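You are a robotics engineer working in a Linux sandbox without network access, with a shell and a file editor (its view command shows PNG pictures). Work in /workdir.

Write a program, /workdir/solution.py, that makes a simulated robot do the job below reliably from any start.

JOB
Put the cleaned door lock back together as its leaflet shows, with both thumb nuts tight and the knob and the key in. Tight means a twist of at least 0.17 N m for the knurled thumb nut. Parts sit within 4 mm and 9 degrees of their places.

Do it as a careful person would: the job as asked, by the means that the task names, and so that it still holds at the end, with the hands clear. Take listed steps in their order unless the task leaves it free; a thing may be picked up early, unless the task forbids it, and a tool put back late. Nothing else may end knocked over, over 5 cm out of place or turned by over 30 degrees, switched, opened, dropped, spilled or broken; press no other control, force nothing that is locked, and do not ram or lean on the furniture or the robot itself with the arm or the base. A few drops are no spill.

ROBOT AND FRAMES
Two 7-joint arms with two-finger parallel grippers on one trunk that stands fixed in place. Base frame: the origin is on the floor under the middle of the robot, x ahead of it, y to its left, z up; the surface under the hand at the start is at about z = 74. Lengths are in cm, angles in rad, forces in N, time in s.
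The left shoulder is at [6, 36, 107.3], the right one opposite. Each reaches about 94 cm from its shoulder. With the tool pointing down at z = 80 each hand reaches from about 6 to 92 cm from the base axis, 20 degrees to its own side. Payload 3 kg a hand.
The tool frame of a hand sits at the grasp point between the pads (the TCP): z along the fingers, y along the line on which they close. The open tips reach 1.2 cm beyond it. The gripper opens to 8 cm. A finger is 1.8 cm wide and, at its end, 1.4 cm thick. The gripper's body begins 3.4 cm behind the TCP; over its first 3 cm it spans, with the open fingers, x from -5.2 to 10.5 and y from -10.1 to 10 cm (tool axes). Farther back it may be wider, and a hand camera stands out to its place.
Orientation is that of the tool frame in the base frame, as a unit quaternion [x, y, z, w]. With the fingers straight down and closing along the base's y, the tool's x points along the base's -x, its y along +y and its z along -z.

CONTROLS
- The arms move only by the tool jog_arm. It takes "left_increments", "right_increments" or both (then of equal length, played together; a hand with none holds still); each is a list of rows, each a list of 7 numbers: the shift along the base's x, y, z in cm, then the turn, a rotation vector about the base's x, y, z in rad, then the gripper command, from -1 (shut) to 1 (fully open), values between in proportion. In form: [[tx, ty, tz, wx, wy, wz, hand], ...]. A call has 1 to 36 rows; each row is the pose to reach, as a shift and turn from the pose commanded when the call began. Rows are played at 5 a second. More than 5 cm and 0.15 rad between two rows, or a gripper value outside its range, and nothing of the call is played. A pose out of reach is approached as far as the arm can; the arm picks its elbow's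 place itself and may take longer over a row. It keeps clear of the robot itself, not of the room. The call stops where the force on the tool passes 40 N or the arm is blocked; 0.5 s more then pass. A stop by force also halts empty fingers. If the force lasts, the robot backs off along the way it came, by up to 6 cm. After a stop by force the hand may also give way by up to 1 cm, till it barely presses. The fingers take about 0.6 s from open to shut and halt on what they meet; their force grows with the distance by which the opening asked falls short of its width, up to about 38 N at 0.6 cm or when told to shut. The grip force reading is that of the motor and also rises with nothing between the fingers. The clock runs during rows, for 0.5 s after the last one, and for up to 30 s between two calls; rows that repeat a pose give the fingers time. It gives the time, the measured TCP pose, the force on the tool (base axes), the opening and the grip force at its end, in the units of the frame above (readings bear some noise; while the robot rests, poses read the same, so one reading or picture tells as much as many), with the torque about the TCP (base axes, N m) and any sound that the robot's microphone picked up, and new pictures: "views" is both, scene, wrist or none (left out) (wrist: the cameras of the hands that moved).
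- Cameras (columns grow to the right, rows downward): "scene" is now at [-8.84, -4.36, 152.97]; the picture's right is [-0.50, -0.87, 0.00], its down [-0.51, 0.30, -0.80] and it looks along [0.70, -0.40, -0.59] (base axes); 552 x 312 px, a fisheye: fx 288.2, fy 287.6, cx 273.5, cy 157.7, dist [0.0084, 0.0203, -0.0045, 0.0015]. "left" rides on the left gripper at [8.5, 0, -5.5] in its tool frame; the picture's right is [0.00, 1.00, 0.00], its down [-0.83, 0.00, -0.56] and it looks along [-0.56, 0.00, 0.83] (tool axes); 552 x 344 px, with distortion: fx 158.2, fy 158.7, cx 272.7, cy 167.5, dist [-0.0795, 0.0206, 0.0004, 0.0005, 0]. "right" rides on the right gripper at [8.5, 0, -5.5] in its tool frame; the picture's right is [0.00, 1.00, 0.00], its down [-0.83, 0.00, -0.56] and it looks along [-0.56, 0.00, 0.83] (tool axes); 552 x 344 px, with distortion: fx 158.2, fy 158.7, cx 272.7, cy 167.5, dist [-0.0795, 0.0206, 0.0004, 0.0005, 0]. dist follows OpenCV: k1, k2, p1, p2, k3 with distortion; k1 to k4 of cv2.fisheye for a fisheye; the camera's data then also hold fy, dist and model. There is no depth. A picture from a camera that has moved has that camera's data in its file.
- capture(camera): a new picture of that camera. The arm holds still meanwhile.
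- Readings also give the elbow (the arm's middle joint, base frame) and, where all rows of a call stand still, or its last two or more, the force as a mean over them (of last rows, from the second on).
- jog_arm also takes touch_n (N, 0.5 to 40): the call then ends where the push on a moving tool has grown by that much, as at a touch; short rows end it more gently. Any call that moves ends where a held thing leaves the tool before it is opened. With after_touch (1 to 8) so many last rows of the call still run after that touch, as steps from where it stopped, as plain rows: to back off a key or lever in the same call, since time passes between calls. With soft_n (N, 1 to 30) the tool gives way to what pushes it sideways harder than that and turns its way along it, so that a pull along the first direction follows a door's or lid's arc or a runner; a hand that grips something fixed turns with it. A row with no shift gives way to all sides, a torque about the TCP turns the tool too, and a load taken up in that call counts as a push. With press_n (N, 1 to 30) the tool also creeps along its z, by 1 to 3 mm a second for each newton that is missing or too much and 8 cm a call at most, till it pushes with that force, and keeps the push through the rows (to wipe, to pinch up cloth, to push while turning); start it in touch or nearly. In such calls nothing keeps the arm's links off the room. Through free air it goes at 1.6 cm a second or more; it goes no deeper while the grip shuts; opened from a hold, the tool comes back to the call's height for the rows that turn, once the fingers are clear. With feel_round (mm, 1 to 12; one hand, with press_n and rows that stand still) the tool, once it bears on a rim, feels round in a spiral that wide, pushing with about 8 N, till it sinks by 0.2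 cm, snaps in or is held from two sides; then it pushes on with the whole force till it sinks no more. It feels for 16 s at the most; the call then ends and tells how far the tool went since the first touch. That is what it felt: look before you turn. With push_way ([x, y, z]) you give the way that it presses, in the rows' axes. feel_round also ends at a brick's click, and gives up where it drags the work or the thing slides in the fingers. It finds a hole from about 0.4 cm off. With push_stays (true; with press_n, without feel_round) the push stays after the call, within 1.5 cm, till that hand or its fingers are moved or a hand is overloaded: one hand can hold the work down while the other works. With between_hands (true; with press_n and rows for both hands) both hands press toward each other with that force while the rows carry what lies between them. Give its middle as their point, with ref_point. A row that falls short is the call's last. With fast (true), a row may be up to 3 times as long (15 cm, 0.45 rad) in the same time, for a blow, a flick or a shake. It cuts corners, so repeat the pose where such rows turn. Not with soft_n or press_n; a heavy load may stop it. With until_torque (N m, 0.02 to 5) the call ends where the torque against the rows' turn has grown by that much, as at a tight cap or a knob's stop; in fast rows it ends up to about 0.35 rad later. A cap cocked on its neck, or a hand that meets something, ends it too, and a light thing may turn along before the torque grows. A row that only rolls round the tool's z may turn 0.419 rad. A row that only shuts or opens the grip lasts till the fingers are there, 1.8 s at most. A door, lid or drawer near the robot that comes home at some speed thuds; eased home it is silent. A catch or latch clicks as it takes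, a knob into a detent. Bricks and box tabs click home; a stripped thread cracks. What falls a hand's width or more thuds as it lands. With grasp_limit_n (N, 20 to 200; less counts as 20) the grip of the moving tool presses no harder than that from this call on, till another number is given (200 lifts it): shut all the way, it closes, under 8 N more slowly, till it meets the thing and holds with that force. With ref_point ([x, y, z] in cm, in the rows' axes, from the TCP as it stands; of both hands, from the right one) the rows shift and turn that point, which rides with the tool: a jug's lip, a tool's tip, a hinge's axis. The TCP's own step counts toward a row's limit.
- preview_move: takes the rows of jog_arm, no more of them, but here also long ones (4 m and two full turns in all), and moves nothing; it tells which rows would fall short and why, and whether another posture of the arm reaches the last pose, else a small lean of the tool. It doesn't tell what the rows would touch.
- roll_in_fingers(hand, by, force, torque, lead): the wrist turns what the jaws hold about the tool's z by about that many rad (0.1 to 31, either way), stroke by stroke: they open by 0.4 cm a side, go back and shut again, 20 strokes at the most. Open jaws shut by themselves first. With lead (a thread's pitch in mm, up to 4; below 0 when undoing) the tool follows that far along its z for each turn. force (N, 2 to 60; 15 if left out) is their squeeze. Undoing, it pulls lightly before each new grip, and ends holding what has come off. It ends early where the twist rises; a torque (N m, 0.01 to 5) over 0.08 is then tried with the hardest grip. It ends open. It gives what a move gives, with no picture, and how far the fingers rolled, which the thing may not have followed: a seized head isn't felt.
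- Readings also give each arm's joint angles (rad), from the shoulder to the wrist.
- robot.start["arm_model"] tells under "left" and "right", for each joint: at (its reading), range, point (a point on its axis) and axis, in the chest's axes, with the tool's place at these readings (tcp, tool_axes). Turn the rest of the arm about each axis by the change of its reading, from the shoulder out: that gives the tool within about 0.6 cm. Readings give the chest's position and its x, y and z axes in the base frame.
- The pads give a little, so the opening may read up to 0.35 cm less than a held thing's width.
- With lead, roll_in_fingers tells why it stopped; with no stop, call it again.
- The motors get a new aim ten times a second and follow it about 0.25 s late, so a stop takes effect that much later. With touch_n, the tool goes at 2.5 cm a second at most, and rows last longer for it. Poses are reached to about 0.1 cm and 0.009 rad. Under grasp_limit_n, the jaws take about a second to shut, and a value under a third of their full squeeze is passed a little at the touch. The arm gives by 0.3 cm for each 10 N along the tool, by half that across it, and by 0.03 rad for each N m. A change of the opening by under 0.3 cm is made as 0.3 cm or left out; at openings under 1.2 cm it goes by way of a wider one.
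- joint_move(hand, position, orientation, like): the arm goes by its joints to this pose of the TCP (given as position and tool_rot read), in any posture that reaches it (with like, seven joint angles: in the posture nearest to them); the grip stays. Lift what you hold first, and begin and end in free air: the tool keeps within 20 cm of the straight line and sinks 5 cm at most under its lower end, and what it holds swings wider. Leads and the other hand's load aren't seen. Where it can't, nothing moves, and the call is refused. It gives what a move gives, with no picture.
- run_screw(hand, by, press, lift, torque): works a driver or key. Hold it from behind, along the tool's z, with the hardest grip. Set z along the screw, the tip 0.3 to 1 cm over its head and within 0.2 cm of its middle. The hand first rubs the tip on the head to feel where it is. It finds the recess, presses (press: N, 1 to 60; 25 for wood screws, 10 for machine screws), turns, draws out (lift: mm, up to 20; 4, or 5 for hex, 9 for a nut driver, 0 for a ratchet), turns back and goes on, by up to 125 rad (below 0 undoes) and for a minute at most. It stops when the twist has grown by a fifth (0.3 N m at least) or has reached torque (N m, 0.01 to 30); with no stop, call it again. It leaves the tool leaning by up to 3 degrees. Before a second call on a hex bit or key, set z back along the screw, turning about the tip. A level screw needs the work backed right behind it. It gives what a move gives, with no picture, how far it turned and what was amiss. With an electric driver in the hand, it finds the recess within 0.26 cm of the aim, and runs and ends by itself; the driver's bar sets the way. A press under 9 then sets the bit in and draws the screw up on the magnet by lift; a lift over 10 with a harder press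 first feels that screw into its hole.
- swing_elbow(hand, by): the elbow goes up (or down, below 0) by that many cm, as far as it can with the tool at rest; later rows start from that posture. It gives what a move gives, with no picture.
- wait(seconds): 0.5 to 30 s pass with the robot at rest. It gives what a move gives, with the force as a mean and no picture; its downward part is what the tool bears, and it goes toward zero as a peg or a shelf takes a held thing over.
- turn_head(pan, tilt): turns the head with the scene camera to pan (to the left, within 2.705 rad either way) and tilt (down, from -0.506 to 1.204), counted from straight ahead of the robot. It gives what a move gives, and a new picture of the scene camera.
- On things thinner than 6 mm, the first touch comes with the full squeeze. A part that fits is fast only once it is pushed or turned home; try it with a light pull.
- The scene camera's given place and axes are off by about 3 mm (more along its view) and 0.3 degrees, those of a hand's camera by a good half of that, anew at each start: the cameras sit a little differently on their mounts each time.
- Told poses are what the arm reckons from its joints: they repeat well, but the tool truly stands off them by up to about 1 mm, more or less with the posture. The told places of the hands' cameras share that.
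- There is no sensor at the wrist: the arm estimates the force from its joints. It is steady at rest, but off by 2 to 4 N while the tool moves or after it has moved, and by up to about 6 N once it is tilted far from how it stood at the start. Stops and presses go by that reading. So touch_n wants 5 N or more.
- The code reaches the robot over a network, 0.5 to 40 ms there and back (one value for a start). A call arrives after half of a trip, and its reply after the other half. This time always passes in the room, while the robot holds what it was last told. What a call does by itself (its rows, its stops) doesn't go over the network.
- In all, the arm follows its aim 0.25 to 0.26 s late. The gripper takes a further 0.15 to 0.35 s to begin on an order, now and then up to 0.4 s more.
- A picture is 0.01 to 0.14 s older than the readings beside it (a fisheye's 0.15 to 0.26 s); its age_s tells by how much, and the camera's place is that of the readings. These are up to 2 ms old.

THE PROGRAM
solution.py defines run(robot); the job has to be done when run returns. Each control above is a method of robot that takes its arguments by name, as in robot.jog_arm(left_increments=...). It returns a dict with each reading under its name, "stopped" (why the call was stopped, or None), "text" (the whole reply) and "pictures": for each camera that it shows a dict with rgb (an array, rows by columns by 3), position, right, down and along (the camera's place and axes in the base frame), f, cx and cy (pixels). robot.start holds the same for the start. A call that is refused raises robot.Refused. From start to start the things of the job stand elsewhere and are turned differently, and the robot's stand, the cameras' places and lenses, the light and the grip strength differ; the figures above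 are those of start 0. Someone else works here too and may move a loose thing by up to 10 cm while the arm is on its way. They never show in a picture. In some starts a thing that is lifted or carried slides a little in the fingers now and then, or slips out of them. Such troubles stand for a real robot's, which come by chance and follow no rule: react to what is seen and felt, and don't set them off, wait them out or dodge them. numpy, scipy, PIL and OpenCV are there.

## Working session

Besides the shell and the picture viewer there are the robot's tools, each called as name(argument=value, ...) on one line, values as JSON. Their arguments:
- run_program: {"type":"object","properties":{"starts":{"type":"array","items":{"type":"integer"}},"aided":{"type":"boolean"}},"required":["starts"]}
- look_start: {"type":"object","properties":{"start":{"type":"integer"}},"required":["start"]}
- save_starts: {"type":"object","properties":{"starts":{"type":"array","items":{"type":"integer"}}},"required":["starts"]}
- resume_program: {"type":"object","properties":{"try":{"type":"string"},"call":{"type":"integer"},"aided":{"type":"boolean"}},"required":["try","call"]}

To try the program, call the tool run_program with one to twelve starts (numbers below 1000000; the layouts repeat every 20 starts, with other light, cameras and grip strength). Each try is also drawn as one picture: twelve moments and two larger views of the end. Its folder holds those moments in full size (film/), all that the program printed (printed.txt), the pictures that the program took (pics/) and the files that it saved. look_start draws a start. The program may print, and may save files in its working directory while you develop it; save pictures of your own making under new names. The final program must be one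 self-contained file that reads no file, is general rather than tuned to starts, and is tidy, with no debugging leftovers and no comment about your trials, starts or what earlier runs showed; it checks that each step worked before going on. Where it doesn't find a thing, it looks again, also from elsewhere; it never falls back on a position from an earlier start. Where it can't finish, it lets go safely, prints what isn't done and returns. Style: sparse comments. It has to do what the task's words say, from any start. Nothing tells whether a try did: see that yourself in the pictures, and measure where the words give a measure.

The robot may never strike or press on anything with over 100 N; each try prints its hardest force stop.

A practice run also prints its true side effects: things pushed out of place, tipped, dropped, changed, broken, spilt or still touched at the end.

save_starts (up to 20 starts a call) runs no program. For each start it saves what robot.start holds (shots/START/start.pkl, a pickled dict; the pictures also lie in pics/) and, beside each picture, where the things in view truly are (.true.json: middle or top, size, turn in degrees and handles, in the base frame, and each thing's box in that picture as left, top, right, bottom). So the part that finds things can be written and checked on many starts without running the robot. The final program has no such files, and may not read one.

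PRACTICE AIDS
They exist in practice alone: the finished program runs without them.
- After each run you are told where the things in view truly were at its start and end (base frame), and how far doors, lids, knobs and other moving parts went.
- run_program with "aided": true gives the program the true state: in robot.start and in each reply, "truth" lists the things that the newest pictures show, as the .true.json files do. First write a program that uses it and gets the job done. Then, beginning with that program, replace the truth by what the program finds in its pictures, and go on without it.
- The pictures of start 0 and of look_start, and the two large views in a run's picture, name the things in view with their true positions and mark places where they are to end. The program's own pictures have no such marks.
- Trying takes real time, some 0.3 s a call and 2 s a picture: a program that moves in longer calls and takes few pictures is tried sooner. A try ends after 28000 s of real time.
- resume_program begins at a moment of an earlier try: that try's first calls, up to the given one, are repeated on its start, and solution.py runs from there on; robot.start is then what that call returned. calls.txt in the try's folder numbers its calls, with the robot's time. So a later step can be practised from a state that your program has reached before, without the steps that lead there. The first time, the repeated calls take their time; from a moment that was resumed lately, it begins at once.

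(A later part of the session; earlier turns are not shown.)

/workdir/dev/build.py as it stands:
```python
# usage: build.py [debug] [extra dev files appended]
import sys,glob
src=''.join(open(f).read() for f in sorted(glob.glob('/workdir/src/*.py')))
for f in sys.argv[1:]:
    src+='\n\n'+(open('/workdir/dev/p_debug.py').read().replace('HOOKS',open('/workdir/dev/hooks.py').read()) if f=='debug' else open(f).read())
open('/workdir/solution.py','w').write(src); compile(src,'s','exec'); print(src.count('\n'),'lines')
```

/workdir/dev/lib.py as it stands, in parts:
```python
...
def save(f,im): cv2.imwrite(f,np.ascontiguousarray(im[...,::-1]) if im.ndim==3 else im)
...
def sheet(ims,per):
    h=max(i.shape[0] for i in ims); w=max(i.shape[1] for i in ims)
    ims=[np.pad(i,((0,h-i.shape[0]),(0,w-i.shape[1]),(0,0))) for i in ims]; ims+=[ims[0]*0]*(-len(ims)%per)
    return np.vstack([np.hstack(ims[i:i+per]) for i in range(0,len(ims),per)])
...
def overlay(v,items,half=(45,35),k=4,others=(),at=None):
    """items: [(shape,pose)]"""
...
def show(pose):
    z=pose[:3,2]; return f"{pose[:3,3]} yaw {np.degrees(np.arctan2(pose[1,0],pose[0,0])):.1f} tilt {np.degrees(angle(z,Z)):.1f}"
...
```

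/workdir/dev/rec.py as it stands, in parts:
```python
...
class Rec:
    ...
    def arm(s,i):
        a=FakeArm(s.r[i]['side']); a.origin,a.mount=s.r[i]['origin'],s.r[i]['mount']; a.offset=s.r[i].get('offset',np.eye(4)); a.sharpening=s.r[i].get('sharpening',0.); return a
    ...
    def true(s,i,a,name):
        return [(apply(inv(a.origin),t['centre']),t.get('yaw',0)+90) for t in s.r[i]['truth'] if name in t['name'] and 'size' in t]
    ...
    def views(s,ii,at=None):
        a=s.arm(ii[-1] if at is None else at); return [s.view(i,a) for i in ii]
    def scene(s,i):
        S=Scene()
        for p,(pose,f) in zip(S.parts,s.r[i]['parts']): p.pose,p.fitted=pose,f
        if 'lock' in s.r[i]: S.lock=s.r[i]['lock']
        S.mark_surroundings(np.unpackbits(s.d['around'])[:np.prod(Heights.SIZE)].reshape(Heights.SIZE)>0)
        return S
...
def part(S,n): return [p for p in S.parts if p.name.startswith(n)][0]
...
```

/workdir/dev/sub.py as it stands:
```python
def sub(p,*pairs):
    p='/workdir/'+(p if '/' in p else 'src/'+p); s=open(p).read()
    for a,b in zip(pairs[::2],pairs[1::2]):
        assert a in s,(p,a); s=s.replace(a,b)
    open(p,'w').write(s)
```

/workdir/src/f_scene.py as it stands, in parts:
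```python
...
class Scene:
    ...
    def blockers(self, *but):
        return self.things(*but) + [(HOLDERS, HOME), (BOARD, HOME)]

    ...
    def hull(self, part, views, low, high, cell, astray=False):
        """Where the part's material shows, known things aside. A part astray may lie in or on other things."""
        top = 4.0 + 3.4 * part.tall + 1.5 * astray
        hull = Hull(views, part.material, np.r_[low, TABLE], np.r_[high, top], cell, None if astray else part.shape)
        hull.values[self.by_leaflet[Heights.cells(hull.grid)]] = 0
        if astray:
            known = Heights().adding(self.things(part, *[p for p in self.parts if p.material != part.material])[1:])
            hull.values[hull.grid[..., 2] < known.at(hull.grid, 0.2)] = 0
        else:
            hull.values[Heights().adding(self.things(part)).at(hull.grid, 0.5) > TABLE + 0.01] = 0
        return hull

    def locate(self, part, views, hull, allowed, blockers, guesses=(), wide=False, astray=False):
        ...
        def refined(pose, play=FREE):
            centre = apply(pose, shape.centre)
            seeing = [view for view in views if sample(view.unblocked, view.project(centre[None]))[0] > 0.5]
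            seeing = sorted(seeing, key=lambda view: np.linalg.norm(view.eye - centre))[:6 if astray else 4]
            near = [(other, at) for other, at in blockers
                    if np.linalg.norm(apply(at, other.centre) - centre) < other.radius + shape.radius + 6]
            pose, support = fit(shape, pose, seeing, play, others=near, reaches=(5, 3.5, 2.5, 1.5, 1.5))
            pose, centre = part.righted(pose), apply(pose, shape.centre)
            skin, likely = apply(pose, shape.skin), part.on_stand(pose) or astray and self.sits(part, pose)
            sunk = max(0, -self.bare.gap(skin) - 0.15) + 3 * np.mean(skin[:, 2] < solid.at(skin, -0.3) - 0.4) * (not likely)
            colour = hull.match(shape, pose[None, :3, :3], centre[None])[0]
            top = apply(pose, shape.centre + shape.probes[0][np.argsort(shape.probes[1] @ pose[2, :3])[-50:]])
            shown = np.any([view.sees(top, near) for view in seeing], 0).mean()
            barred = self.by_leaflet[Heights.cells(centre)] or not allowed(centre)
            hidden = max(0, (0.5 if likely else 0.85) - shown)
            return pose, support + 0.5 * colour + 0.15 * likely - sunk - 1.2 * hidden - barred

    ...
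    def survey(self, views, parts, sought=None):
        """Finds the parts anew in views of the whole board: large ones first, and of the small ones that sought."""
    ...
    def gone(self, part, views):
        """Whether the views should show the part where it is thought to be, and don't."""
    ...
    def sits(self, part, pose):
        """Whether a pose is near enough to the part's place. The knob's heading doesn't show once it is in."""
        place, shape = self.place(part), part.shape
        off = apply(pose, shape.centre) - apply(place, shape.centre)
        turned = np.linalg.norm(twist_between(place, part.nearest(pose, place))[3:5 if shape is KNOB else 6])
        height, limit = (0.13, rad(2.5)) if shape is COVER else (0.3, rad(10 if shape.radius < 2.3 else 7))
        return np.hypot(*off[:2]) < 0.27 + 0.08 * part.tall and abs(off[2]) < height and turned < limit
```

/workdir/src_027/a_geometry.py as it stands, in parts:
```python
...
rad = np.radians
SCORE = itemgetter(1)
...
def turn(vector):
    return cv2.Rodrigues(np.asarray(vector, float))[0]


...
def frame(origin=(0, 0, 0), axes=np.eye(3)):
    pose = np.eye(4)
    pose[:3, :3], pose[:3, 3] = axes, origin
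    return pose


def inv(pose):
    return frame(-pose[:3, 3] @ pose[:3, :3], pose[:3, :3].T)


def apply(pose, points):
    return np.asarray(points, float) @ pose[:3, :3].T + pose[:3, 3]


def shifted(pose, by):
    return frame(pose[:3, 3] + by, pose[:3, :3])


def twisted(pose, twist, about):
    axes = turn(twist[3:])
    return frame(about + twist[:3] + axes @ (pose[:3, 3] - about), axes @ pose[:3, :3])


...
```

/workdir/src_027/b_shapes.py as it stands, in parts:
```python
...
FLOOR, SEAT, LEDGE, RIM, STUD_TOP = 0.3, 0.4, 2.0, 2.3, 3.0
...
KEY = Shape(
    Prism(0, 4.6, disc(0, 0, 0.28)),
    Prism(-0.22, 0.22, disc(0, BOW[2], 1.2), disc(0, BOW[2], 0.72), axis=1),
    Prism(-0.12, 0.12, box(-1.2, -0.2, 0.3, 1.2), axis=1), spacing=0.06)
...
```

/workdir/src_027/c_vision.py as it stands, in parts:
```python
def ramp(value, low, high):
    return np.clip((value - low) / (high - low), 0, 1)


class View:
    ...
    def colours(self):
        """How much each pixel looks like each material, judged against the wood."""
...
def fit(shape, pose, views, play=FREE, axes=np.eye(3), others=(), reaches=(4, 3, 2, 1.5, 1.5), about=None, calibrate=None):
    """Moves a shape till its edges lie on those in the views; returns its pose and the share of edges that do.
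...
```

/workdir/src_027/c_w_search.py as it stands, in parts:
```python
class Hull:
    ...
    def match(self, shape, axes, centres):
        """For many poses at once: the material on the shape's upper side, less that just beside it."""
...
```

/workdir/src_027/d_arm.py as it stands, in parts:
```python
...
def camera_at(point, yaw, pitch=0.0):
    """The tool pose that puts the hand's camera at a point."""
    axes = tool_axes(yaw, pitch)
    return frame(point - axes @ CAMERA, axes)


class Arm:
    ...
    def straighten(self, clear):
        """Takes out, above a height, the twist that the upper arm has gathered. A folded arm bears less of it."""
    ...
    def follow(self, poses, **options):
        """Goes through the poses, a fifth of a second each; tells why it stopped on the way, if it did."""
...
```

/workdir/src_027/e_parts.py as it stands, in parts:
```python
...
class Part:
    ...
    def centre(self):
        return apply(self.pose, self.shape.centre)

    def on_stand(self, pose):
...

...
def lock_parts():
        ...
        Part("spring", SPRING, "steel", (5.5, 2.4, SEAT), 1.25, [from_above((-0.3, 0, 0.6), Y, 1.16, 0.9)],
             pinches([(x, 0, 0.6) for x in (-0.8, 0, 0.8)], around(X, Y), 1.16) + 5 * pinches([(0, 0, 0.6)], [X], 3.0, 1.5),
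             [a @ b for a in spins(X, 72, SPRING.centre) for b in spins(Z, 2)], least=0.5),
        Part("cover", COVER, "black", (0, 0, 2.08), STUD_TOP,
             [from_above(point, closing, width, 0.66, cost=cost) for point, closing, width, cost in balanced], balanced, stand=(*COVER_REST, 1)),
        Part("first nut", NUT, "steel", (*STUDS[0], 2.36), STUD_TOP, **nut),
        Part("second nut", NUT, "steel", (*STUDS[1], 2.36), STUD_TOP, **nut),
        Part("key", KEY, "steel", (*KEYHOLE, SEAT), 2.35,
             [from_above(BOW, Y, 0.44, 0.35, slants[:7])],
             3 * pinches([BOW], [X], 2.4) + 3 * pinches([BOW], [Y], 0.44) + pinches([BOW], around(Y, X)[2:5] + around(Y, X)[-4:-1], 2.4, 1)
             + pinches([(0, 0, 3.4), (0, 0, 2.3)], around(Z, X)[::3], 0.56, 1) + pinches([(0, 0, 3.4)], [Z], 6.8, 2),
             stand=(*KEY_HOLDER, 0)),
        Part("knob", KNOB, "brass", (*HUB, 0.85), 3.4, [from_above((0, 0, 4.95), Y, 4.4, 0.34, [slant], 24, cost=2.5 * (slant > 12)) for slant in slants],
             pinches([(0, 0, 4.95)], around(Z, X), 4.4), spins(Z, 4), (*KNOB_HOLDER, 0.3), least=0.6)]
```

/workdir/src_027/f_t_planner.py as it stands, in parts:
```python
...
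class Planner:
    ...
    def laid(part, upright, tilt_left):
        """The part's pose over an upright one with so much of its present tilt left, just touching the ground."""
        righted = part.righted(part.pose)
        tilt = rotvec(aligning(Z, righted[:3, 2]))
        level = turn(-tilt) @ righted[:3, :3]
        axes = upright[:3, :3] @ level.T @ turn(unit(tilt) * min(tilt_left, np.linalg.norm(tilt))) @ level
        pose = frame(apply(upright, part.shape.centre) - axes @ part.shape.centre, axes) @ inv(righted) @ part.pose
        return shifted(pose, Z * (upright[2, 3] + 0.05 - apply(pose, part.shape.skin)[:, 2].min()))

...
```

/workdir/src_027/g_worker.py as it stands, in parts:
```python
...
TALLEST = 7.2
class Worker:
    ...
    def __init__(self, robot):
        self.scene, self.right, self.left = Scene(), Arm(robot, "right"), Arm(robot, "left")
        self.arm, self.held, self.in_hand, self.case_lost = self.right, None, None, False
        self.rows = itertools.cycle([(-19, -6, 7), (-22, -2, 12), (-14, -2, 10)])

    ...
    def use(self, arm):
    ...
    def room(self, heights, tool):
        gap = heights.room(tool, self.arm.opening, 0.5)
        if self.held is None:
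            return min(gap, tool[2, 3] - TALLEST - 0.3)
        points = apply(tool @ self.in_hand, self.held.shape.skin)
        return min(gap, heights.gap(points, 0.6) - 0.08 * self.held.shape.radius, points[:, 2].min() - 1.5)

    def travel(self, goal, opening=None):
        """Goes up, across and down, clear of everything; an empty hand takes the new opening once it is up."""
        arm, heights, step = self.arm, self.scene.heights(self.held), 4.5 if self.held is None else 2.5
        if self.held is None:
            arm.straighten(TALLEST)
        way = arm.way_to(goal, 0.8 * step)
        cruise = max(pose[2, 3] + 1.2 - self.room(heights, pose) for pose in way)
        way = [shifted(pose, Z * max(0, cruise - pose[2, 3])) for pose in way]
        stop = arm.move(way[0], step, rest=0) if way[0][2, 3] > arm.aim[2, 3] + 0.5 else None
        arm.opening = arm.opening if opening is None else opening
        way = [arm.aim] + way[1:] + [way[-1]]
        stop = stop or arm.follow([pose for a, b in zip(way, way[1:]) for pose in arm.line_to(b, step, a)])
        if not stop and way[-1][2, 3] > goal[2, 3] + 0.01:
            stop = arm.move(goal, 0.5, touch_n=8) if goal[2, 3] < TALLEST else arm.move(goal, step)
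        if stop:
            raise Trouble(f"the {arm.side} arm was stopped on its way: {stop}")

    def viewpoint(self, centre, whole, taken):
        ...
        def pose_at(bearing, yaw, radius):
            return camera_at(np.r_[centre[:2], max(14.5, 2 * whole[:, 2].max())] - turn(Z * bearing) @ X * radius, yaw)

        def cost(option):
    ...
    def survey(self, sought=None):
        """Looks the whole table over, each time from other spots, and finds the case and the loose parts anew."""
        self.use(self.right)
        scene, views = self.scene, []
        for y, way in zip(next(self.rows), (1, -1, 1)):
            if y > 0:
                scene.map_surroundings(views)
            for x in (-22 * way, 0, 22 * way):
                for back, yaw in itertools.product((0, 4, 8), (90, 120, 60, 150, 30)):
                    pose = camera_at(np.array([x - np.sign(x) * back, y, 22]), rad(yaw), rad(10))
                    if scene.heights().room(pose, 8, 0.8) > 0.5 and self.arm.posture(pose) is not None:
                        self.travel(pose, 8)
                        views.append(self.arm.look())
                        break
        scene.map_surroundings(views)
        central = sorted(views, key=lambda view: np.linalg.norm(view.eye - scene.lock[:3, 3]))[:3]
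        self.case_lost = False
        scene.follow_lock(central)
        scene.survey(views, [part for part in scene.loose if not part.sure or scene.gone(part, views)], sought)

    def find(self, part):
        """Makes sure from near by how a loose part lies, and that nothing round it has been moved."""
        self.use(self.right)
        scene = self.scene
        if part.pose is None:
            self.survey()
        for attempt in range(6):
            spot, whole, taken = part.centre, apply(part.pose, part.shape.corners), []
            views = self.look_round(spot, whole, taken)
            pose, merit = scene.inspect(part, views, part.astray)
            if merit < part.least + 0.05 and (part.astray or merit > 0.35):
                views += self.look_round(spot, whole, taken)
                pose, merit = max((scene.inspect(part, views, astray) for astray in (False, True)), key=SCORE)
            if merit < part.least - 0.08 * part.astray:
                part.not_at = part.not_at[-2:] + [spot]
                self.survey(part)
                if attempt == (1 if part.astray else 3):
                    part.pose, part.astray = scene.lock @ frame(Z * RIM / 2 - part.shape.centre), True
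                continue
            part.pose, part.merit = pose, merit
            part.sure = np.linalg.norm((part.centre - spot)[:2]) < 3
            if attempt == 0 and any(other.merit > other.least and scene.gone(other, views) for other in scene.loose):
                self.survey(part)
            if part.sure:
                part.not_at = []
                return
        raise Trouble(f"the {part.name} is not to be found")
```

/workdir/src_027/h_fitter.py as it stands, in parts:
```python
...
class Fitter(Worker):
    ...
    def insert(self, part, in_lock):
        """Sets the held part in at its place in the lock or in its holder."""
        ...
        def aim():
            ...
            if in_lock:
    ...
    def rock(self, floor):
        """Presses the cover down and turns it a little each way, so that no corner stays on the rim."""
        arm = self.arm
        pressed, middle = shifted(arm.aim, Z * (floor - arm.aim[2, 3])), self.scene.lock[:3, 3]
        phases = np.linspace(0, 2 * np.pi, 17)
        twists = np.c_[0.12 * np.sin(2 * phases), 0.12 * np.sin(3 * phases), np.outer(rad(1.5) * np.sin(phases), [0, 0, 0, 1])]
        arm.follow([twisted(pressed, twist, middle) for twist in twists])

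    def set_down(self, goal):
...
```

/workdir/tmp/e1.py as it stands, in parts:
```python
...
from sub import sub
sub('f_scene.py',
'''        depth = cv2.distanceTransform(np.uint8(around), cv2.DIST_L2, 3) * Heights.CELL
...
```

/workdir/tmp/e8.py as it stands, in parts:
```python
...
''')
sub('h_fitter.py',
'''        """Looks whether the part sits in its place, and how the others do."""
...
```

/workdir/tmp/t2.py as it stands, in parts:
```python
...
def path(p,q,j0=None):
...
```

```bash
cd /workdir && grep -n "inspect v.*key" runs/027_start12[034]/log.txt | awk '{print}' | grep -E "te \[ ?-?0\.[0-9]* +-?0\.[0-9]* +-?0\.[0-9]*\]" | cut -c1-175 | head -30
cat > dev/t_up.py <<'E'
from rec import *
R=Rec(sys.argv[1]); i=int(sys.argv[2]); n=int(sys.argv[3]); S=R.scene(i+2); P=part(S,'key'); A=R.arm(i+2); V=R.views(list(range(i,i+n)))
c,yaw=R.true(i+2,A,'key')[0]; T=[t for t in R.r[i+2]['truth'] if 'key' in t['name'] and 'size' in t]; print([(t['name'],t['centre'],t['size'],t.get('yaw'),t.get('tilt')) for t in T],c,KEY.centre,KEY.low,KEY.high)
H=S.hull(P,V,c[:2]-8,c[:2]+8,.2,True); ims=[]
res=[]
for y in range(0,360,30):
    ax=turn(Z*rad(y)); pose=frame(c-ax@KEY.centre,ax); pose[2,3]=2.4
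    res.append(fit(KEY,pose,V,others=S.blockers(P),reaches=(5,3.5,2.5,1.5,1.5)))
pose,s=max(res,key=SCORE); print(show(pose),s,H.match(KEY,pose[None,:3,:3],apply(pose,KEY.centre)[None]))
for v in V:
    a=overlay(v,[(KEY,pose)],(40,55),3,S.blockers(P)); rgb=v.rgb; v.rgb=np.uint8(np.dstack([v.colours['steel']]*3)*255); b=overlay(v,[(KEY,pose)],(40,55),3,S.blockers(P)); v.rgb=rgb; ims.append(np.vstack([a,b]))
save('tmp/o.png',sheet(ims,6))
E
python dev/t_up.py 027_start123 160 6
```

```text
[('old door key', [41.3, -12.4, 80.7], [2.5, 0.6, 6.8], -90.0, 0)] [ 5.925 -1.645  5.88 ] [0.  0.  3.4] [-1.2  -0.28  0.  ] [1.2  0.28 6.8 ]
[ 6.024 -1.631  2.43 ] yaw 0.5 tilt 1.2 0.40646869988722417 [0.164]
```

View /workdir/tmp/o.png

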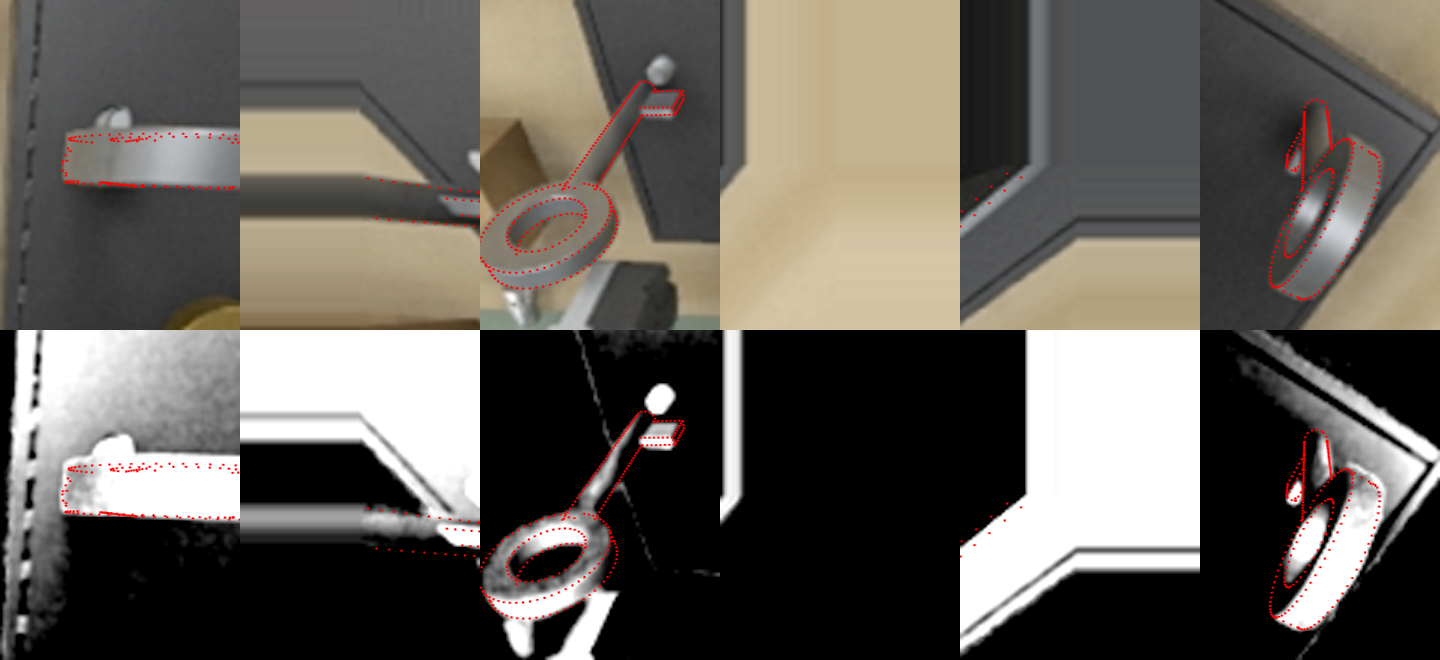

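```bash
cd /workdir && grep -n "COVER\b.*=\|RIM\b.*=" src/b_shapes.py | head -5; cat > tmp/e2.py <<'E'
import sys; sys.path.insert(0,'dev')
from sub import sub
sub('f_scene.py',
"top = 4.0 + 3.4 * part.tall + 1.5 * astray","top = 4.0 + 3.4 * part.tall + 2.0 * astray",
"""            skin, likely = apply(pose, shape.skin), part.on_stand(pose) or astray and self.sits(part, pose)
""","""            skin, on_cover = apply(pose, shape.skin), part.tall and pose[2, 2] > 0.995 and abs(pose[2, 3] - RIM) < 0.3
            likely = part.on_stand(pose) or astray and (on_cover or self.sits(part, pose))
""")
sub('g_worker.py',
"""        self.rows = itertools""","""        self.tallest = TALLEST
        self.rows = itertools""",
"tool[2, 3] - TALLEST - 0.3","tool[2, 3] - self.tallest - 0.3",
"arm.straighten(TALLEST)","arm.straighten(self.tallest)",
"if goal[2, 3] < TALLEST else","if goal[2, 3] < self.tallest else",
"""            return camera_at(np.r_[centre[:2], max(14.5, 2 * whole[:, 2].max())] - turn(Z * bearing) @ X * radius, yaw)
""","""            height = max(self.tallest + 7.3, 2 * whole[:, 2].max())
            return camera_at(np.r_[centre[:2], height] - turn(Z * bearing) @ X * radius, yaw)
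""",
"""        scene.survey(views, [part for part in scene.loose if not part.sure or scene.gone(part, views)], sought)
""","""        missing = [part for part in scene.loose if (scene.gone(part, views) if part.sure else part is sought or not part.astray)]
        scene.survey(views, missing, sought)
""",
"""        self.use(self.right)
        scene = self.scene
        if part.pose is None:
            self.survey()
""","""        scene, self.tallest = self.scene, TALLEST + RIM * (part.tall and part.astray)
        self.use(self.right)
        if part.pose is None:
            self.survey(part)
""",
"part.pose, part.astray = scene.lock @ frame(Z * RIM / 2 - part.shape.centre), True",
"part.pose, part.astray = scene.lock @ frame(Z * RIM if part.tall else Z * RIM / 2 - part.shape.centre), True",
"""                part.not_at = []
""","""                part.not_at, self.tallest = [], TALLEST
""")
sub('f_t_planner.py',
"""        pose = frame(apply(upright, part.shape.centre) - axes""","""        if part.shape is KEY and np.abs(axes[2, 1:]).max() < 0.25:
            # On its edge the key can't be pinched across its bow, so it is set down to topple.
            axes = axes @ turn(Z * np.copysign(0.3, axes[2, 0] * -axes[2, 1]))
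        pose = frame(apply(upright, part.shape.centre) - axes""")
sub('e_parts.py',"slants[:7]","slants[:3]")
sub('h_fitter.py',
"""        pressed, middle = shifted(arm.aim, Z * (floor - arm.aim[2, 3])), self.scene.lock[:3, 3]
        phases = np.linspace(0, 2 * np.pi, 17)
        twists = np.c_[0.12 * np.sin(2 * phases), 0.12 * np.sin(3 * phases), np.outer(rad(1.5) * np.sin(phases), [0, 0, 0, 1])]
        arm.follow([twisted(pressed, twist, middle) for twist in twists])
""","""        phases = np.linspace(0, 3 * np.pi, 25)[1:]
        twists = np.c_[0.12 * np.sin(2 * phases), 0.12 * np.sin(3 * phases), (floor - arm.aim[2, 3]) * ramp(phases, -1, np.pi),
                       np.outer(rad(1.5) * np.sin(phases), Z)]
        arm.follow([twisted(arm.aim, twist, self.scene.lock[:3, 3]) for twist in twists])
""")
E
python tmp/e2.py; python dev/build.py; python - <<'E'
import sys; sys.path.insert(0,'dev')
from lib import *
for s in (1,-1):
  for e in (.1,-.1):
    ax=np.c_[Z*s,np.cross(X,Z*s),X]@turn(Z*e); a2=ax@turn(Z*np.copysign(.3,ax[2,0]*-ax[2,1])); print(ax[2],a2[2])
E
sed -n 174,190p runs/027_start126/calls.txt | cut -c1-260; grep -n "^\[1[5-9][0-9]\]" runs/027_start126/log.txt | cut -c1-170 | head -5
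```

```text
5:FLOOR, SEAT, LEDGE, RIM, STUD_TOP = 0.3, 0.4, 2.0, 2.3, 3.0
41:COVER = Shape(
2036 lines
[ 0.995 -0.1    0.   ] [ 0.921 -0.389  0.   ]
[0.995 0.1   0.   ] [0.921 0.389 0.   ]
[-0.995  0.1    0.   ] [-0.921  0.389  0.   ]
[-0.995 -0.1    0.   ] [-0.921 -0.389  0.   ]
174 321.9 s jog_arm
175 323.9 s jog_arm
176 323.9 s capture
177 325.2 s jog_arm
178 330.5 s jog_arm
179 332.7 s jog_arm
180 334.6 s jog_arm
181 337.9 s jog_arm
182 339.4 s jog_arm
183 340.9 s jog_arm
184 342.2 s jog_arm
185 344.6 s jog_arm
186 344.6 s capture
187 346.9 s jog_arm
188 346.9 s capture
189 349.0 s jog_arm
190 349.0 s capture
```

```bash
cd /workdir && cat dev/p_debug.py | cut -c1-220; python - <<'E'
import sys; sys.path.insert(0,'dev')
from rec import *
R=Rec('027_start126'); print(R.d.keys())
C=R.d.get('calls') or R.d.get('moves'); print(type(C),len(C),C[0].keys() if isinstance(C[0],dict) else C[0])
E
```

```text
# dev wrapper: logs steps, keeps all views
import pickle,time,traceback,sys
np.set_printoptions(precision=2,suppress=True,linewidth=200)
_CAP=3600; import os; _LOG=open('log.txt','w'); _REC=[]; _T0=time.time(); _ST={'real':{},'fits':[],'n':0,'tag':'','truth':{},'t':0,'F':None}
def log(*a): print(f"[{_ST['n']} {_ST['t']:.0f}s]",*a,file=_LOG,flush=True)
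def _show(pose): return f"{pose[:3,3]} yaw {np.degrees(np.arctan2(pose[1,0],pose[0,0])):.1f} tilt {np.degrees(angle(pose[:3,2],Z)):.1f}"
def _tw(t): return f"{t[:3]} {np.degrees(t[3:]).round(1)}"
_NAMES={'brass latch bolt':'latch','brass follower':'follower','coil spring':'spring','blued dead bolt':'dead bolt','brass lever':'brass lever','copper lever':'copper lever','black lock cover':'cover','brass door knob':'
def _true(part,near=None):
    F=_ST['F']; c=[t for t in _ST['truth'].get('last',[]) if _NAMES.get(t['name'],'?') in part.name and 'size' in t]
    if not c: return 'no truth'
    near=part.centre if near is None else near
    t=min(c,key=lambda t:np.linalg.norm(apply(inv(F.right.origin),t['centre'])-near))
    return f"true-est {apply(inv(F.right.origin),t['centre'])-near} yaw {(t.get('yaw',0)+270)%360-180:.0f} tilt {t.get('tilt',0)}"
class _Robot:
    def __init__(s,r): s._r=r; s.start=r.start; s.Refused=r.Refused
    def __getattr__(s,k):
        f=getattr(s._r,k)
        def call(**kw):
            assert time.time()-_T0<_CAP,'time cap'
            _ST['n']+=1; t0=time.time(); o=f(**kw); _ST['real'][k]=_ST['real'].get(k,0)+time.time()-t0; _ST['t']=o.get('time_s',_ST['t'])
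            _ST['grip']=o.get('right_grasp_force',_ST.get('grip'))
            if o.get('truth'): _ST['truth']['last']=o['truth']
            if o.get('stopped') and not ('changed by as much' in o['stopped'] and _ST['tag'].endswith('/step')) or k=='roll_in_fingers' or 'out of reach' in o['text'] or 'sound' in o['text'].lower() or 'feel_round' in kw
            return o
        return call
def _safe(f,*a,**k):
    try: return f(*a,**k)
    except Trouble: raise
    except Exception as e: log('HOOK',repr(e)); return None
def _wrap(cls,name,after=None,before=None):
    f=getattr(cls,name)
    def g(s,*a,**k):
        old=_ST['tag']; _ST['tag']=old+'/'+name; b=_safe(before,s,*a,**k) if before else None; t=time.process_time()
        try: r=f(s,*a,**k)
        except Trouble as e: log(name,'TROUBLE',e); raise
        finally: _ST['tag']=old
        m=_safe(after,s,r,b,*a,**k)
        if m is not None: log(name,m,f'({time.process_time()-t:.0f}s)' if time.process_time()-t>6 else '')
        return r
    setattr(cls,name,g)
_look=Arm.look
def _l(s):
    v=_look(s); F=_ST['F']
    _REC.append(dict(n=_ST['n'],tag=_ST['tag'],side=s.side,pose=s.told,w=s.width,origin=s.origin,mount=s.mount,offset=s.offset,sharpening=s.sharpening,joints=s.joints,truth=_ST['truth'].get('last'),
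        pic=dict(rgb=cv2.imencode('.png',v.rgb)[1],dist=v.lens,f=v.focal[0],fy=v.focal[1],cx=v.middle[0],cy=v.middle[1],position=v.told[:3,3],right=v.told[:3,0],down=v.told[:3,1],along=v.told[:3,2]),
        parts=[(p.pose,p.fitted) for p in F.scene.parts],lock=F.scene.lock,gripped=F.gripped,held=F.held and F.held.name,in_hand=F.in_hand))
    v.index=len(_REC)-1; return v
Arm.look=_l
_init=Worker.__init__
def _i(s,r): _init(s,r); _ST['F']=s
Worker.__init__=_i
HOOKS
_run=run
def run(robot):
    log(os.getcwd())
    try: _run(_Robot(robot))
    except Exception: log(traceback.format_exc()); print(traceback.format_exc()[-600:])
    log('END real %.0f cpu %.0f'%(time.time()-_T0,time.process_time()),{k:round(v) for k,v in _ST['real'].items()}); pickle.dump(dict(views=_REC,around=np.packbits(_ST['F'].scene.around)),open('rec.pkl','wb'))
dict_keys(['views', 'around'])Traceback (most recent call last):
  File "<stdin>", line 4, in <module>
TypeError: object of type 'NoneType' has no len()
```

```bash
cd /workdir && python - <<'E'
import sys; sys.path.insert(0,'dev')
from rec import *
R=Rec('027_start126')
for i,r in enumerate(R.r):
    if 160<r['n']<195:
        a=R.arm(i); t=inv(a.origin)@r['pose']; sp=R.true(i,a,'spring'); b=[x for x in r['truth'] if 'board' in x['name']]
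        print(i,r['n'],r['tag'][-30:],t[:3,3].round(1),'x',t[:3,0].round(1),'z',t[:3,2].round(1),[c.round(1) for c,_ in sp],b and b[0].get('centre'))
E
grep -n "^\[1[6-9][0-9] " runs/027_start126/log.txt | cut -c1-170 | head -12; cat runs/027_start126/printed.txt | head; ls runs/027_start126
```

```text
45 162  [-0.3 -3.4 12.8] x [1. 0. 0.] z [ 0. -0. -1.] [] [45.0, -6.5, 75.9]
46 164  [-12.    1.3   9. ] x [ 1. -0.  0.] z [ 0.  0. -1.] [array([-20.7, -20.8,   0.1])] [45.0, -6.5, 75.9]
47 166  [-11.9 -15.5   9. ] x [ 1. -0.  0.] z [ 0.  0. -1.] [array([-20.7, -20.8,   0.1])] [45.0, -6.5, 75.9]
48 168  [-4.9 -7.   9. ] x [ 1. -0.  0.] z [ 0.  0. -1.] [] [45.0, -6.5, 75.9]
49 171 /grip [-7.8 -7.4  3.5] x [-0.9 -0.5 -0. ] z [ 0.  0. -1.] [] [45.0, -6.5, 75.9]
50 176 /lift/check_hold [-7.8 -7.5  2.8] x [-0.9 -0.5 -0. ] z [ 0.  0. -1.] [] [45.0, -6.5, 75.9]
51 186  [ -8.  -21.7   9. ] x [ 0.9  0.5 -0. ] z [-0.  0. -1.] [] [44.8, -6.6, 75.9]
52 188  [-16.3  -7.1   9. ] x [ 0.9  0.5 -0. ] z [ 0. -0. -1.] [] [44.8, -6.6, 75.9]
53 190  [ -6.1 -10.9   8.9] x [0.9 0.5 0. ] z [ 0. -0. -1.] [] [44.8, -6.6, 75.9]
54 192 /survey [-22.  -14.6  15.1] x [-0.  -1.   0.2] z [-0.  -0.2 -1. ] [] [44.8, -6.6, 75.9]
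55 194 /survey [  0.  -14.5  15.1] x [-0.  -1.   0.2] z [-0.  -0.2 -1. ] [] [44.8, -6.6, 75.9]
42:[162 282s] inspect v43 key ASTRAY 0.93 [-1.55 -7.09  0.54] yaw -90.1 tilt 91.1 true-est [-0.14 -0.01 -0.17] yaw -92 tilt 90 (10s)
43:[168 298s] inspect v46 key ASTRAY 0.88 [-1.64 -7.22  0.13] yaw -91.4 tilt 88.3 true-est [-0.07  0.05  0.06] yaw -92 tilt 90 (10s)
44:[168 298s] next_move right key cost 11.4 open 4.2 lean 2 -> [ -9.4  -10.95   0.31] yaw 89.2 tilt 88.3 
45:[174 322s] grip key v49 0.52 w 2.36/2.4 F 27.9 hold [-.05 0 -.03] 
46:[176 324s] check_hold v50 0.44/0.43 [-.09 .09 -.15](1 -2 -2) SLID 
47:[181 338s] step down -0.04 F [-.60 .20 1.10] 
48:[190 349s] inspect v51 key 0.99 [ -9.18 -10.83   0.25] yaw 85.7 tilt 89.5 true-est [-0.12  0.    0.03] yaw 86 tilt 90 
49:[190 349s] GONE spring no truth
trial 0 True
trial 1 True
trial 2 False
calls.txt
film
film.png
log.txt
pics
printed.txt
rec.pkl
solution.py
```

```bash
cd /workdir && cat src/a_geometry.py src/b_shapes.py; awk 'length>120' solution.py | wc -l; awk 'length>130' solution.py | wc -l; python -m pyflakes solution.py 2>&1 | head
```

```text
"""Reassemble the door lock in the order of its leaflet. Lengths are in cm, poses are 4x4 matrices."""
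import itertools
from dataclasses import dataclass, replace
from functools import cache, cached_property
from operator import itemgetter

import cv2
import numpy as np
from scipy import ndimage
from scipy.spatial import cKDTree
from scipy.spatial.transform import Rotation

X, Y, Z = np.eye(3)
rad = np.radians
SCORE = itemgetter(1)


class Trouble(Exception):
    """A step can't be carried out as planned."""


def unit(v):
    return v / (np.linalg.norm(v, axis=-1, keepdims=True) + 1e-12)


def turn(vector):
    return cv2.Rodrigues(np.asarray(vector, float))[0]


def rotvec(matrix):
    return Rotation.from_matrix(matrix[:3, :3]).as_rotvec()


def frame(origin=(0, 0, 0), axes=np.eye(3)):
    pose = np.eye(4)
    pose[:3, :3], pose[:3, 3] = axes, origin
    return pose


def inv(pose):
    return frame(-pose[:3, 3] @ pose[:3, :3], pose[:3, :3].T)


def apply(pose, points):
    return np.asarray(points, float) @ pose[:3, :3].T + pose[:3, 3]


def shifted(pose, by):
    return frame(pose[:3, 3] + by, pose[:3, :3])


def twisted(pose, twist, about):
    axes = turn(twist[3:])
    return frame(about + twist[:3] + axes @ (pose[:3, 3] - about), axes @ pose[:3, :3])


def twist_between(a, b):
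    return np.r_[b[:3, 3] - a[:3, 3], rotvec(b @ inv(a))]


def angle(a, b):
    return np.arccos(np.clip(unit(a) @ unit(b), -1, 1))


def wrapped(turned):
    return np.abs((turned + np.pi) % (2 * np.pi) - np.pi)


def aligning(a, b):
    """The shortest turn that takes direction a to b."""
    axis = np.cross(a, b)
    if np.linalg.norm(axis) < 1e-9:
        axis = np.cross(a, [0.6, 0.8, 0.1])
    return turn(unit(axis) * angle(a, b))


def tool_axes(yaw, pitch=0.0):
    """Fingers down, the camera facing the way of yaw; pitch raises the camera's side."""
    return turn(Z * yaw) @ turn(Y * pitch) @ np.diag([-1.0, 1, -1])


def box(x0, x1, y0, y1):
    return np.array([[x0, y0], [x1, y0], [x1, y1], [x0, y1]], float)


def disc(x, y, radius):
    return np.array([x, y, radius], float)


def mirrored(*half):
    return np.array([*half, *[(x, -y) for x, y in half[::-1]]], float)


def within(ring, x, y):
    if ring.ndim == 1:
        return np.hypot(x - ring[0], y - ring[1]) < ring[2]
    inside = False
    for (ax, ay), (bx, by) in zip(ring, np.roll(ring, -1, 0)):
        if ay != by:
            inside = inside ^ (((ay > y) != (by > y)) & (x < (bx - ax) * (y - ay) / (by - ay) + ax))
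    return inside


def line(a, b, spacing):
    count = max(2, int(np.linalg.norm(b - a) / spacing))
    return a + (np.arange(count)[:, None] + 0.5) / count * (b - a), np.tile(unit(b - a), (count, 1))


def circle(centre, u, v, spacing):
    count = max(8, int(2 * np.pi * np.linalg.norm(u) / spacing))
    a = np.arange(count)[:, None] * 2 * np.pi / count
    return centre + np.cos(a) * u + np.sin(a) * v, unit(np.cos(a) * v - np.sin(a) * u)


class Prism:
    """An outline with holes, extruded along one of the axes."""

    def __init__(self, low, high, *rings, axis=2):
        self.low, self.high, self.rings = low, high, rings
        self.order = [i for i in range(3) if i != axis] + [axis]
        self.back = np.argsort(self.order)

    def bounds(self):
        ring = self.rings[0]
        flat = ring if ring.ndim == 2 else ring[:2] + [[-ring[2]], [ring[2]]]
        return np.array([[*flat.min(0), self.low], [*flat.max(0), self.high]])[:, self.back]

    def holds(self, *xyz):
        x, y, z = (xyz[i] for i in self.order)
        inside = within(self.rings[0], x, y)
        for hole in self.rings[1:]:
            inside = inside & ~within(hole, x, y)
        return inside & (z > self.low) & (z < self.high)

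    def upright(self, x, y, spacing):
        return line(np.array([x, y, self.low]), np.array([x, y, self.high]), spacing)

    def creases(self, spacing):
        found = []
        for ring, z in itertools.product(self.rings, (self.low, self.high)):
            if ring.ndim == 1:
                found.append(circle(np.array([*ring[:2], z]), X * ring[2], Y * ring[2], spacing))
                continue
            corners = np.c_[ring, np.full(len(ring), z)]
            for before, a, b in zip(np.roll(corners, 1, 0), corners, np.roll(corners, -1, 0)):
                found.append(line(a, b, spacing))
                if z == self.low and angle(a - before, b - a) > 0.6:
                    found.append(self.upright(*a[:2], spacing))
        return [(p[:, self.back], t[:, self.back]) for p, t in found]

    def contours(self, eye, spacing):
        ring = self.rings[0]
        if ring.ndim == 2:
            return []
        dx, dy = eye[self.order][:2] - ring[:2]
        if np.hypot(dx, dy) <= ring[2]:
            return []
        sides = np.arctan2(dy, dx) + np.arccos(ring[2] / np.hypot(dx, dy)) * np.array([1, -1])
        found = [self.upright(ring[0] + ring[2] * np.cos(a), ring[1] + ring[2] * np.sin(a), spacing) for a in sides]
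        return [(p[:, self.back], t[:, self.back]) for p, t in found]


class Ball:
    def __init__(self, centre, radii):
        self.centre, self.radii = np.array(centre, float), np.array(radii, float)

    def bounds(self):
        return np.array([self.centre - self.radii, self.centre + self.radii])

    def holds(self, *xyz):
        return sum(((v - c) / r) ** 2 for v, c, r in zip(xyz, self.centre, self.radii)) < 1

    def creases(self, spacing):
        return []

    def contours(self, eye, spacing):
        eye = (eye - self.centre) / self.radii
        u = unit(np.cross(eye, [0.6, 0.8, 0.1])) * np.sqrt(1 - 1 / (eye @ eye))
        points, tangents = circle(eye / (eye @ eye), u, np.cross(unit(eye), u), spacing / self.radii.max())
        return [(self.centre + points * self.radii, unit(tangents * self.radii))]


class Shape:
    """A union of solids, which tells its visible edges and what it hides. It has its colour between the heights painted."""

    def __init__(self, *solids, spacing=0.08, cell=0.04, painted=(-np.inf, np.inf)):
        self.solids, self.spacing, self.cell, self.painted = solids, spacing, cell, painted
        bounds = np.vstack([solid.bounds() for solid in solids])
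        self.low, self.high = bounds.min(0), bounds.max(0)
        self.corners = np.array(list(itertools.product(*zip(self.low, self.high))))
        self.centre, self.radius = (self.low + self.high) / 2, np.linalg.norm(self.high - self.low) / 2
        self.origin = self.low - 2.5 * cell

    def holds(self, x, y, z):
        return np.any(np.broadcast_arrays(*[solid.holds(x, y, z) for solid in self.solids]), axis=0)

    def paints(self, points):
        return np.digitize(points[:, 2], self.painted) == 1

    @cached_property
    def filled(self):
        return self.holds(*np.ix_(*[np.arange(a, b + 3 * self.cell, self.cell) for a, b in zip(self.origin, self.high)]))

    @cached_property
    def core(self):
        return ndimage.binary_erosion(self.filled)

    @cached_property
    def shell(self):
        return self.origin + self.cell * np.argwhere(self.filled & ~self.core)

    @cached_property
    def skin(self):
        points = np.random.default_rng(0).permutation(self.shell)
        return points[np.sort(np.unique(np.floor(points / (2.5 * self.spacing)), axis=0, return_index=True)[1])]

    @cached_property
    def probes(self):
        """A few points of the skin, from the centre; their normals; and whether there is room in front of them."""
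        points, around = self.skin[:160], np.array(list(itertools.product((-2, 0, 2), repeat=3)))
        cells = np.rint((points - self.origin) / self.cell).astype(int)
        normals = unit(-1.0 * self.filled[tuple((cells[:, None] + around).transpose(2, 0, 1))] @ around)
        return points - self.centre, normals, self.tree.query(points + 0.55 * normals)[0] > 0.45

    @cached_property
    def tree(self):
        return cKDTree(self.skin)

    @cached_property
    def creases(self):
        found = [piece for solid in self.solids for piece in solid.creases(self.spacing)]
        points, tangents = (np.vstack(column) for column in zip(*found))
        u = unit(np.cross(tangents, np.where(np.abs(tangents[:, 2:]) > 0.9, X, Z)))
        around = [self.holds(*(points + 0.02 * (np.cos(a) * u + np.sin(a) * np.cross(tangents, u))).T)
                  for a in (np.arange(12) + 0.5) * np.pi / 6]
        keep = ~np.isin(np.sum(around, 0), (0, 6, 12))
        return points[keep], tangents[keep]

    def hides(self, points, eye):
        rays = unit(eye - points) + 1e-9
        a, b = (self.low - points) / rays, (self.high - points) / rays
        enter, leave = np.maximum(np.minimum(a, b).max(1), self.cell), np.maximum(a, b).min(1)
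        leave = np.minimum(leave, np.linalg.norm(eye - points, axis=1))
        hidden, met = np.zeros(len(points), bool), np.flatnonzero(leave > enter)
        if len(met):
            count = int(np.clip((leave - enter)[met].max() / (2 * self.cell), 8, 70))
            along = enter[met, None] + (leave - enter)[met, None] * (np.arange(count) + 0.5) / count
            cells = np.rint((points[met, None] + along[..., None] * rays[met, None] - self.origin) / self.cell)
            hidden[met] = self.core[tuple(cells.astype(int).transpose(2, 0, 1))].any(1)
        return hidden

    def edges(self, eye):
        found = [self.creases] + [piece for solid in self.solids for piece in solid.contours(eye, self.spacing)]
        points, tangents = (np.vstack(column) for column in zip(*found))
        seen = ~self.hides(points, eye)
        return points[seen], tangents[seen]


def hand_boxes(opening):
    """The hand as boxes (low corner, high corner) in the tool frame; the first six are the fingers."""
    half = opening / 2
    finger = [((-0.9, half, -0.6), (0.9, half + 1.4, 1.2)), ((-1.0, half, -1.3), (1.0, half + 1.9, -0.6)),
              ((-1.05, half, -3.4), (1.05, half + 2.65, -1.3))]
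    other = [((a[0], -b[1], a[2]), (b[0], -a[1], b[2])) for a, b in finger]
    return np.array(finger + other + [
        ((-2.2, -10.2, -4.5), (2.2, 10.2, -3.4)), ((-3.0, -10.4, -10.0), (3.0, 10.4, -4.5)),
        ((-5.3, -1.9, -8.5), (-2.7, 1.9, -4.4)), ((2.7, -1.0, -10.0), (7.5, 1.0, -6.5)),
        ((-5.5, -5.5, -28.0), (5.5, 5.5, -10.0)), ((7.4, -1.9, -9.0), (11.0, 1.9, -4.6))])


@cache
def hand_points():
    """Points over the shut hand, piece by piece."""
    def faces(low, high, spacing):
        lines = [np.linspace(a, b, int(np.ceil((b - a) / spacing)) + 1) for a, b in zip(low, high)]
        points = np.stack(np.meshgrid(*lines), -1).reshape(-1, 3)
        return points[np.any(points == high, 1) | np.any(points[:, :2] == low[:2], 1)]

    boxes = hand_boxes(1e-6)
    return dict(corners=np.array([(x, y, 1.2) for x in (-0.9, 0.9) for y in (-1.4, -1e-6, 1e-6, 1.4)]),
                tips=np.vstack([faces(*b, 0.36) for b in boxes[[0, 3]]]),
                body=np.vstack([faces(*b, max(1, 0.2 * (b[1, 2] - b[0, 2]))) for b in boxes[6:]]),
                fingers=np.vstack([faces(*b, 0.55) for b in boxes[[1, 2, 4, 5]]]))


def lowest_of_hand(tools, openings):
    """The height of the hand's lowest point, for many poses."""
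    up, boxes = tools[..., 2, :3], hand_boxes(0)
    lowest = up @ boxes.mean(1).T - np.abs(up) @ (boxes[:, 1] - boxes[:, 0]).T / 2
    lowest[..., :6] -= np.abs(up[..., 1:2]) * openings[:, None] / 2
    return tools[..., 2, 3] + lowest.min(-1)


# The lock's frame lies under the middle of the case, with the bolts' heads toward -x and the latch at +y.
# The board's frame is the same while the case stands where it was found.
FLOOR, SEAT, LEDGE, RIM, STUD_TOP = 0.3, 0.4, 2.0, 2.3, 3.0
STUDS = ((-5.0, 0.7), (5.4, -2.4))
PIN, HUB, KEYHOLE = (0.7, -1.6), (2.2, 2.4), (-1.4, -3.8)
TABLE, HOME = -0.9, np.eye(4)
KNOB_HOLDER, KEY_HOLDER = (14.8, 3.2), (22.6, 3.2)
BRASS_REST, COPPER_REST, COVER_REST = (15, -6), (15, -12), (-18, 6.5)

CASE = Shape(
    Prism(0, FLOOR, box(-7.5, 7.5, -5, 5)),
    Prism(FLOOR, RIM, np.array([(-7.5, -3.0), (-7.5, -5), (7.5, -5), (7.5, 5), (-7.5, 5), (-7.5, 3.4), (-7.15, 3.4),
                                (-7.15, 4.65), (7.15, 4.65), (7.15, -4.65), (-7.15, -4.65), (-7.15, -3.0)])),
    Prism(FLOOR, RIM, box(-7.5, -7.15, -0.2, 1.4)),
    *[Prism(FLOOR, LEDGE, box(6.58, 7.15, 4.05, 4.65) * signs) for signs in itertools.product((1, -1), (1, -1))],
    *[Prism(FLOOR, LEDGE, disc(*stud, 0.47)) for stud in STUDS],
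    *[Prism(LEDGE, STUD_TOP - 0.1, disc(*stud, 0.29)) for stud in STUDS],
    Prism(FLOOR, 1.75, disc(*PIN, 0.27)),
    Prism(FLOOR, 0.43, disc(*HUB, 1.1), disc(*HUB, 0.9)),
    Prism(FLOOR, 0.4, disc(*KEYHOLE, 0.6), disc(*KEYHOLE, 0.42)),
    *[Prism(FLOOR, 0.7, box(-4.6, -4.1, 2.4 + 0.48 * s, 2.4 + 0.82 * s)) for s in (1, -1)],
    *[Prism(FLOOR, 0.55, box(4.9, 6.6, 2.4 + 0.63 * s, 2.4 + 0.92 * s)) for s in (1, -1)],
    spacing=0.12, cell=0.05)
DEAD_BOLT = Shape(
    Prism(0, 1.55, box(-5.5, -2.2, -1.28, 1.28)),
    Prism(0, 0.3, box(-2.2, 5.47, -1.1, 1.1), box(2.88, 4.72, -0.36, 0.36)),
    Prism(0.3, 1.23, disc(0.67, 0, 0.25)), spacing=0.1)
LEVER = Shape(Prism(
    0, 0.35, mirrored((-2.9, 1.0), (-2.82, 1.19), (-2.62, 1.28), (0.45, 1.28), (2.28, 0.83), (2.62, 0.62), (2.86, 0.2)),
    disc(1.98, 0, 0.33), mirrored((-2.1, 0.57), (-1.32, 0.57), (-1.32, 0.28), (-0.82, 0.28), (-0.82, 0.57), (-0.05, 0.57))))
LATCH = Shape(
    Prism(0, 1.55, np.array([(-6.4, -0.88), (-6.4, -0.35), (-5.33, 0.88), (-3.67, 0.88), (-3.67, -0.88)])),
    Prism(0, 1.07, box(-3.67, 1.77, -0.4, 0.4)),
    Prism(0, 0.82, box(1.77, 6.38, -2.02, 2.02), box(2.2, 5.83, -1.59, 1.59)), spacing=0.1)
FOLLOWER = Shape(
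    Prism(0, 1.58, disc(0, 0, 0.82), box(-0.4, 0.4, -0.4, 0.4)),
    *[Prism(0.38, 0.92, box(-0.25, 0.25, 0.7 * s, 1.35 * s)) for s in (1, -1)], spacing=0.06)
SPRING = Shape(Prism(-1.5, 1.5, disc(0, 0.6, 0.58), axis=0), spacing=0.06)
COVER = Shape(
    Prism(0, 0.28, box(-7.04, 7.04, -4.53, 4.53), *[disc(*stud, 0.33) for stud in STUDS], disc(*HUB, 0.57),
          disc(*KEYHOLE, 0.38), box(-2.68, -1.7, KEYHOLE[1] - 0.22, KEYHOLE[1] + 0.22)),
    Prism(0.28, 1.4, disc(*HUB, 1.39), disc(*HUB, 0.57)), spacing=0.12, cell=0.05)
NUT = Shape(Prism(0, 0.43, disc(0, 0, 0.72), disc(0, 0, 0.28)), Prism(0.43, 1.3, disc(0, 0, 1.19), disc(0, 0, 0.28)),
            spacing=0.06)
BOW = 5.6 * Z
KEY = Shape(
    Prism(0, 4.6, disc(0, 0, 0.28)),
    Prism(-0.22, 0.22, disc(0, BOW[2], 1.2), disc(0, BOW[2], 0.72), axis=1),
    Prism(-0.12, 0.12, box(-1.2, -0.2, 0.3, 1.2), axis=1), spacing=0.06)
KNOB = Shape(
    Prism(0, 2.55, box(-0.35, 0.35, -0.35, 0.35)), Prism(2.55, 2.95, disc(0, 0, 1.03)),
    Prism(2.95, 3.8, disc(0, 0, 0.8)), Ball((0, 0, 5.0), (2.17, 2.17, 1.47)), spacing=0.06, painted=(2.5, np.inf))
KNOB_STEM = Shape(*KNOB.solids[:2], spacing=0.05)
KNOB_BLOCK, KEY_BLOCK = box(-2.25, 2.25, -2.25, 2.25) + KNOB_HOLDER, box(-2.65, 1.8, -1.75, 1.75) + KEY_HOLDER
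HOLDERS = Shape(
    Prism(0, 3.0, KNOB_BLOCK, disc(*KNOB_HOLDER, 0.6)), Prism(0, 2.0, KEY_BLOCK),
    *[Prism(0, 0.95, box(x - 0.4, x + 0.4, -3.5, 3.5) + COVER_REST) for x in (-4, 4)],
    *[Prism(0, 0.95, box(x - 0.38, x + 0.38, -0.9, 0.9) + rest) for x in (-1.35, 1.3) for rest in (BRASS_REST, COPPER_REST)],
    spacing=0.12, cell=0.08)
BOARD = Shape(Prism(TABLE, 0, box(-26.5, 26.5, -19.5, 13.5)), spacing=0.16, cell=0.15)
57
9
python3.13: No module named pyflakes
```

```bash
cd /workdir && free -g | head -2; sed -i 's/_CAP=3600/_CAP=6000/' dev/p_debug.py && python dev/build.py debug && python dev/tplan.py 20 28 31 2>&1 | tail -12 | cut -c1-150
```

```text
               total        used        free      shared  buff/cache   available
Mem:               3           0           3           0           0           3
2147 lines
20 dea:1.6 bra cop lat:0.7 [r fol:0.2>[  3. -14.]] fol spr cov fir [r secL18:0.8>[  6. -11.]] sec key kno 6s
28 dea:1.5 bra cop lat [r folL24:0.8>[  6. -11.]] fol spr cov fir sec key [r kno:8.1>[-15.  -2.]t69] knoL45:3.2 7s
31 dea:2.0 bra cop lat:0.6 [r fol:0.5>[ -6. -11.]] fol spr~L5:0.7 cov fir~:0.5 [r secL24:1.9>[ -6. -11.]t12] sec key kno 5s
```

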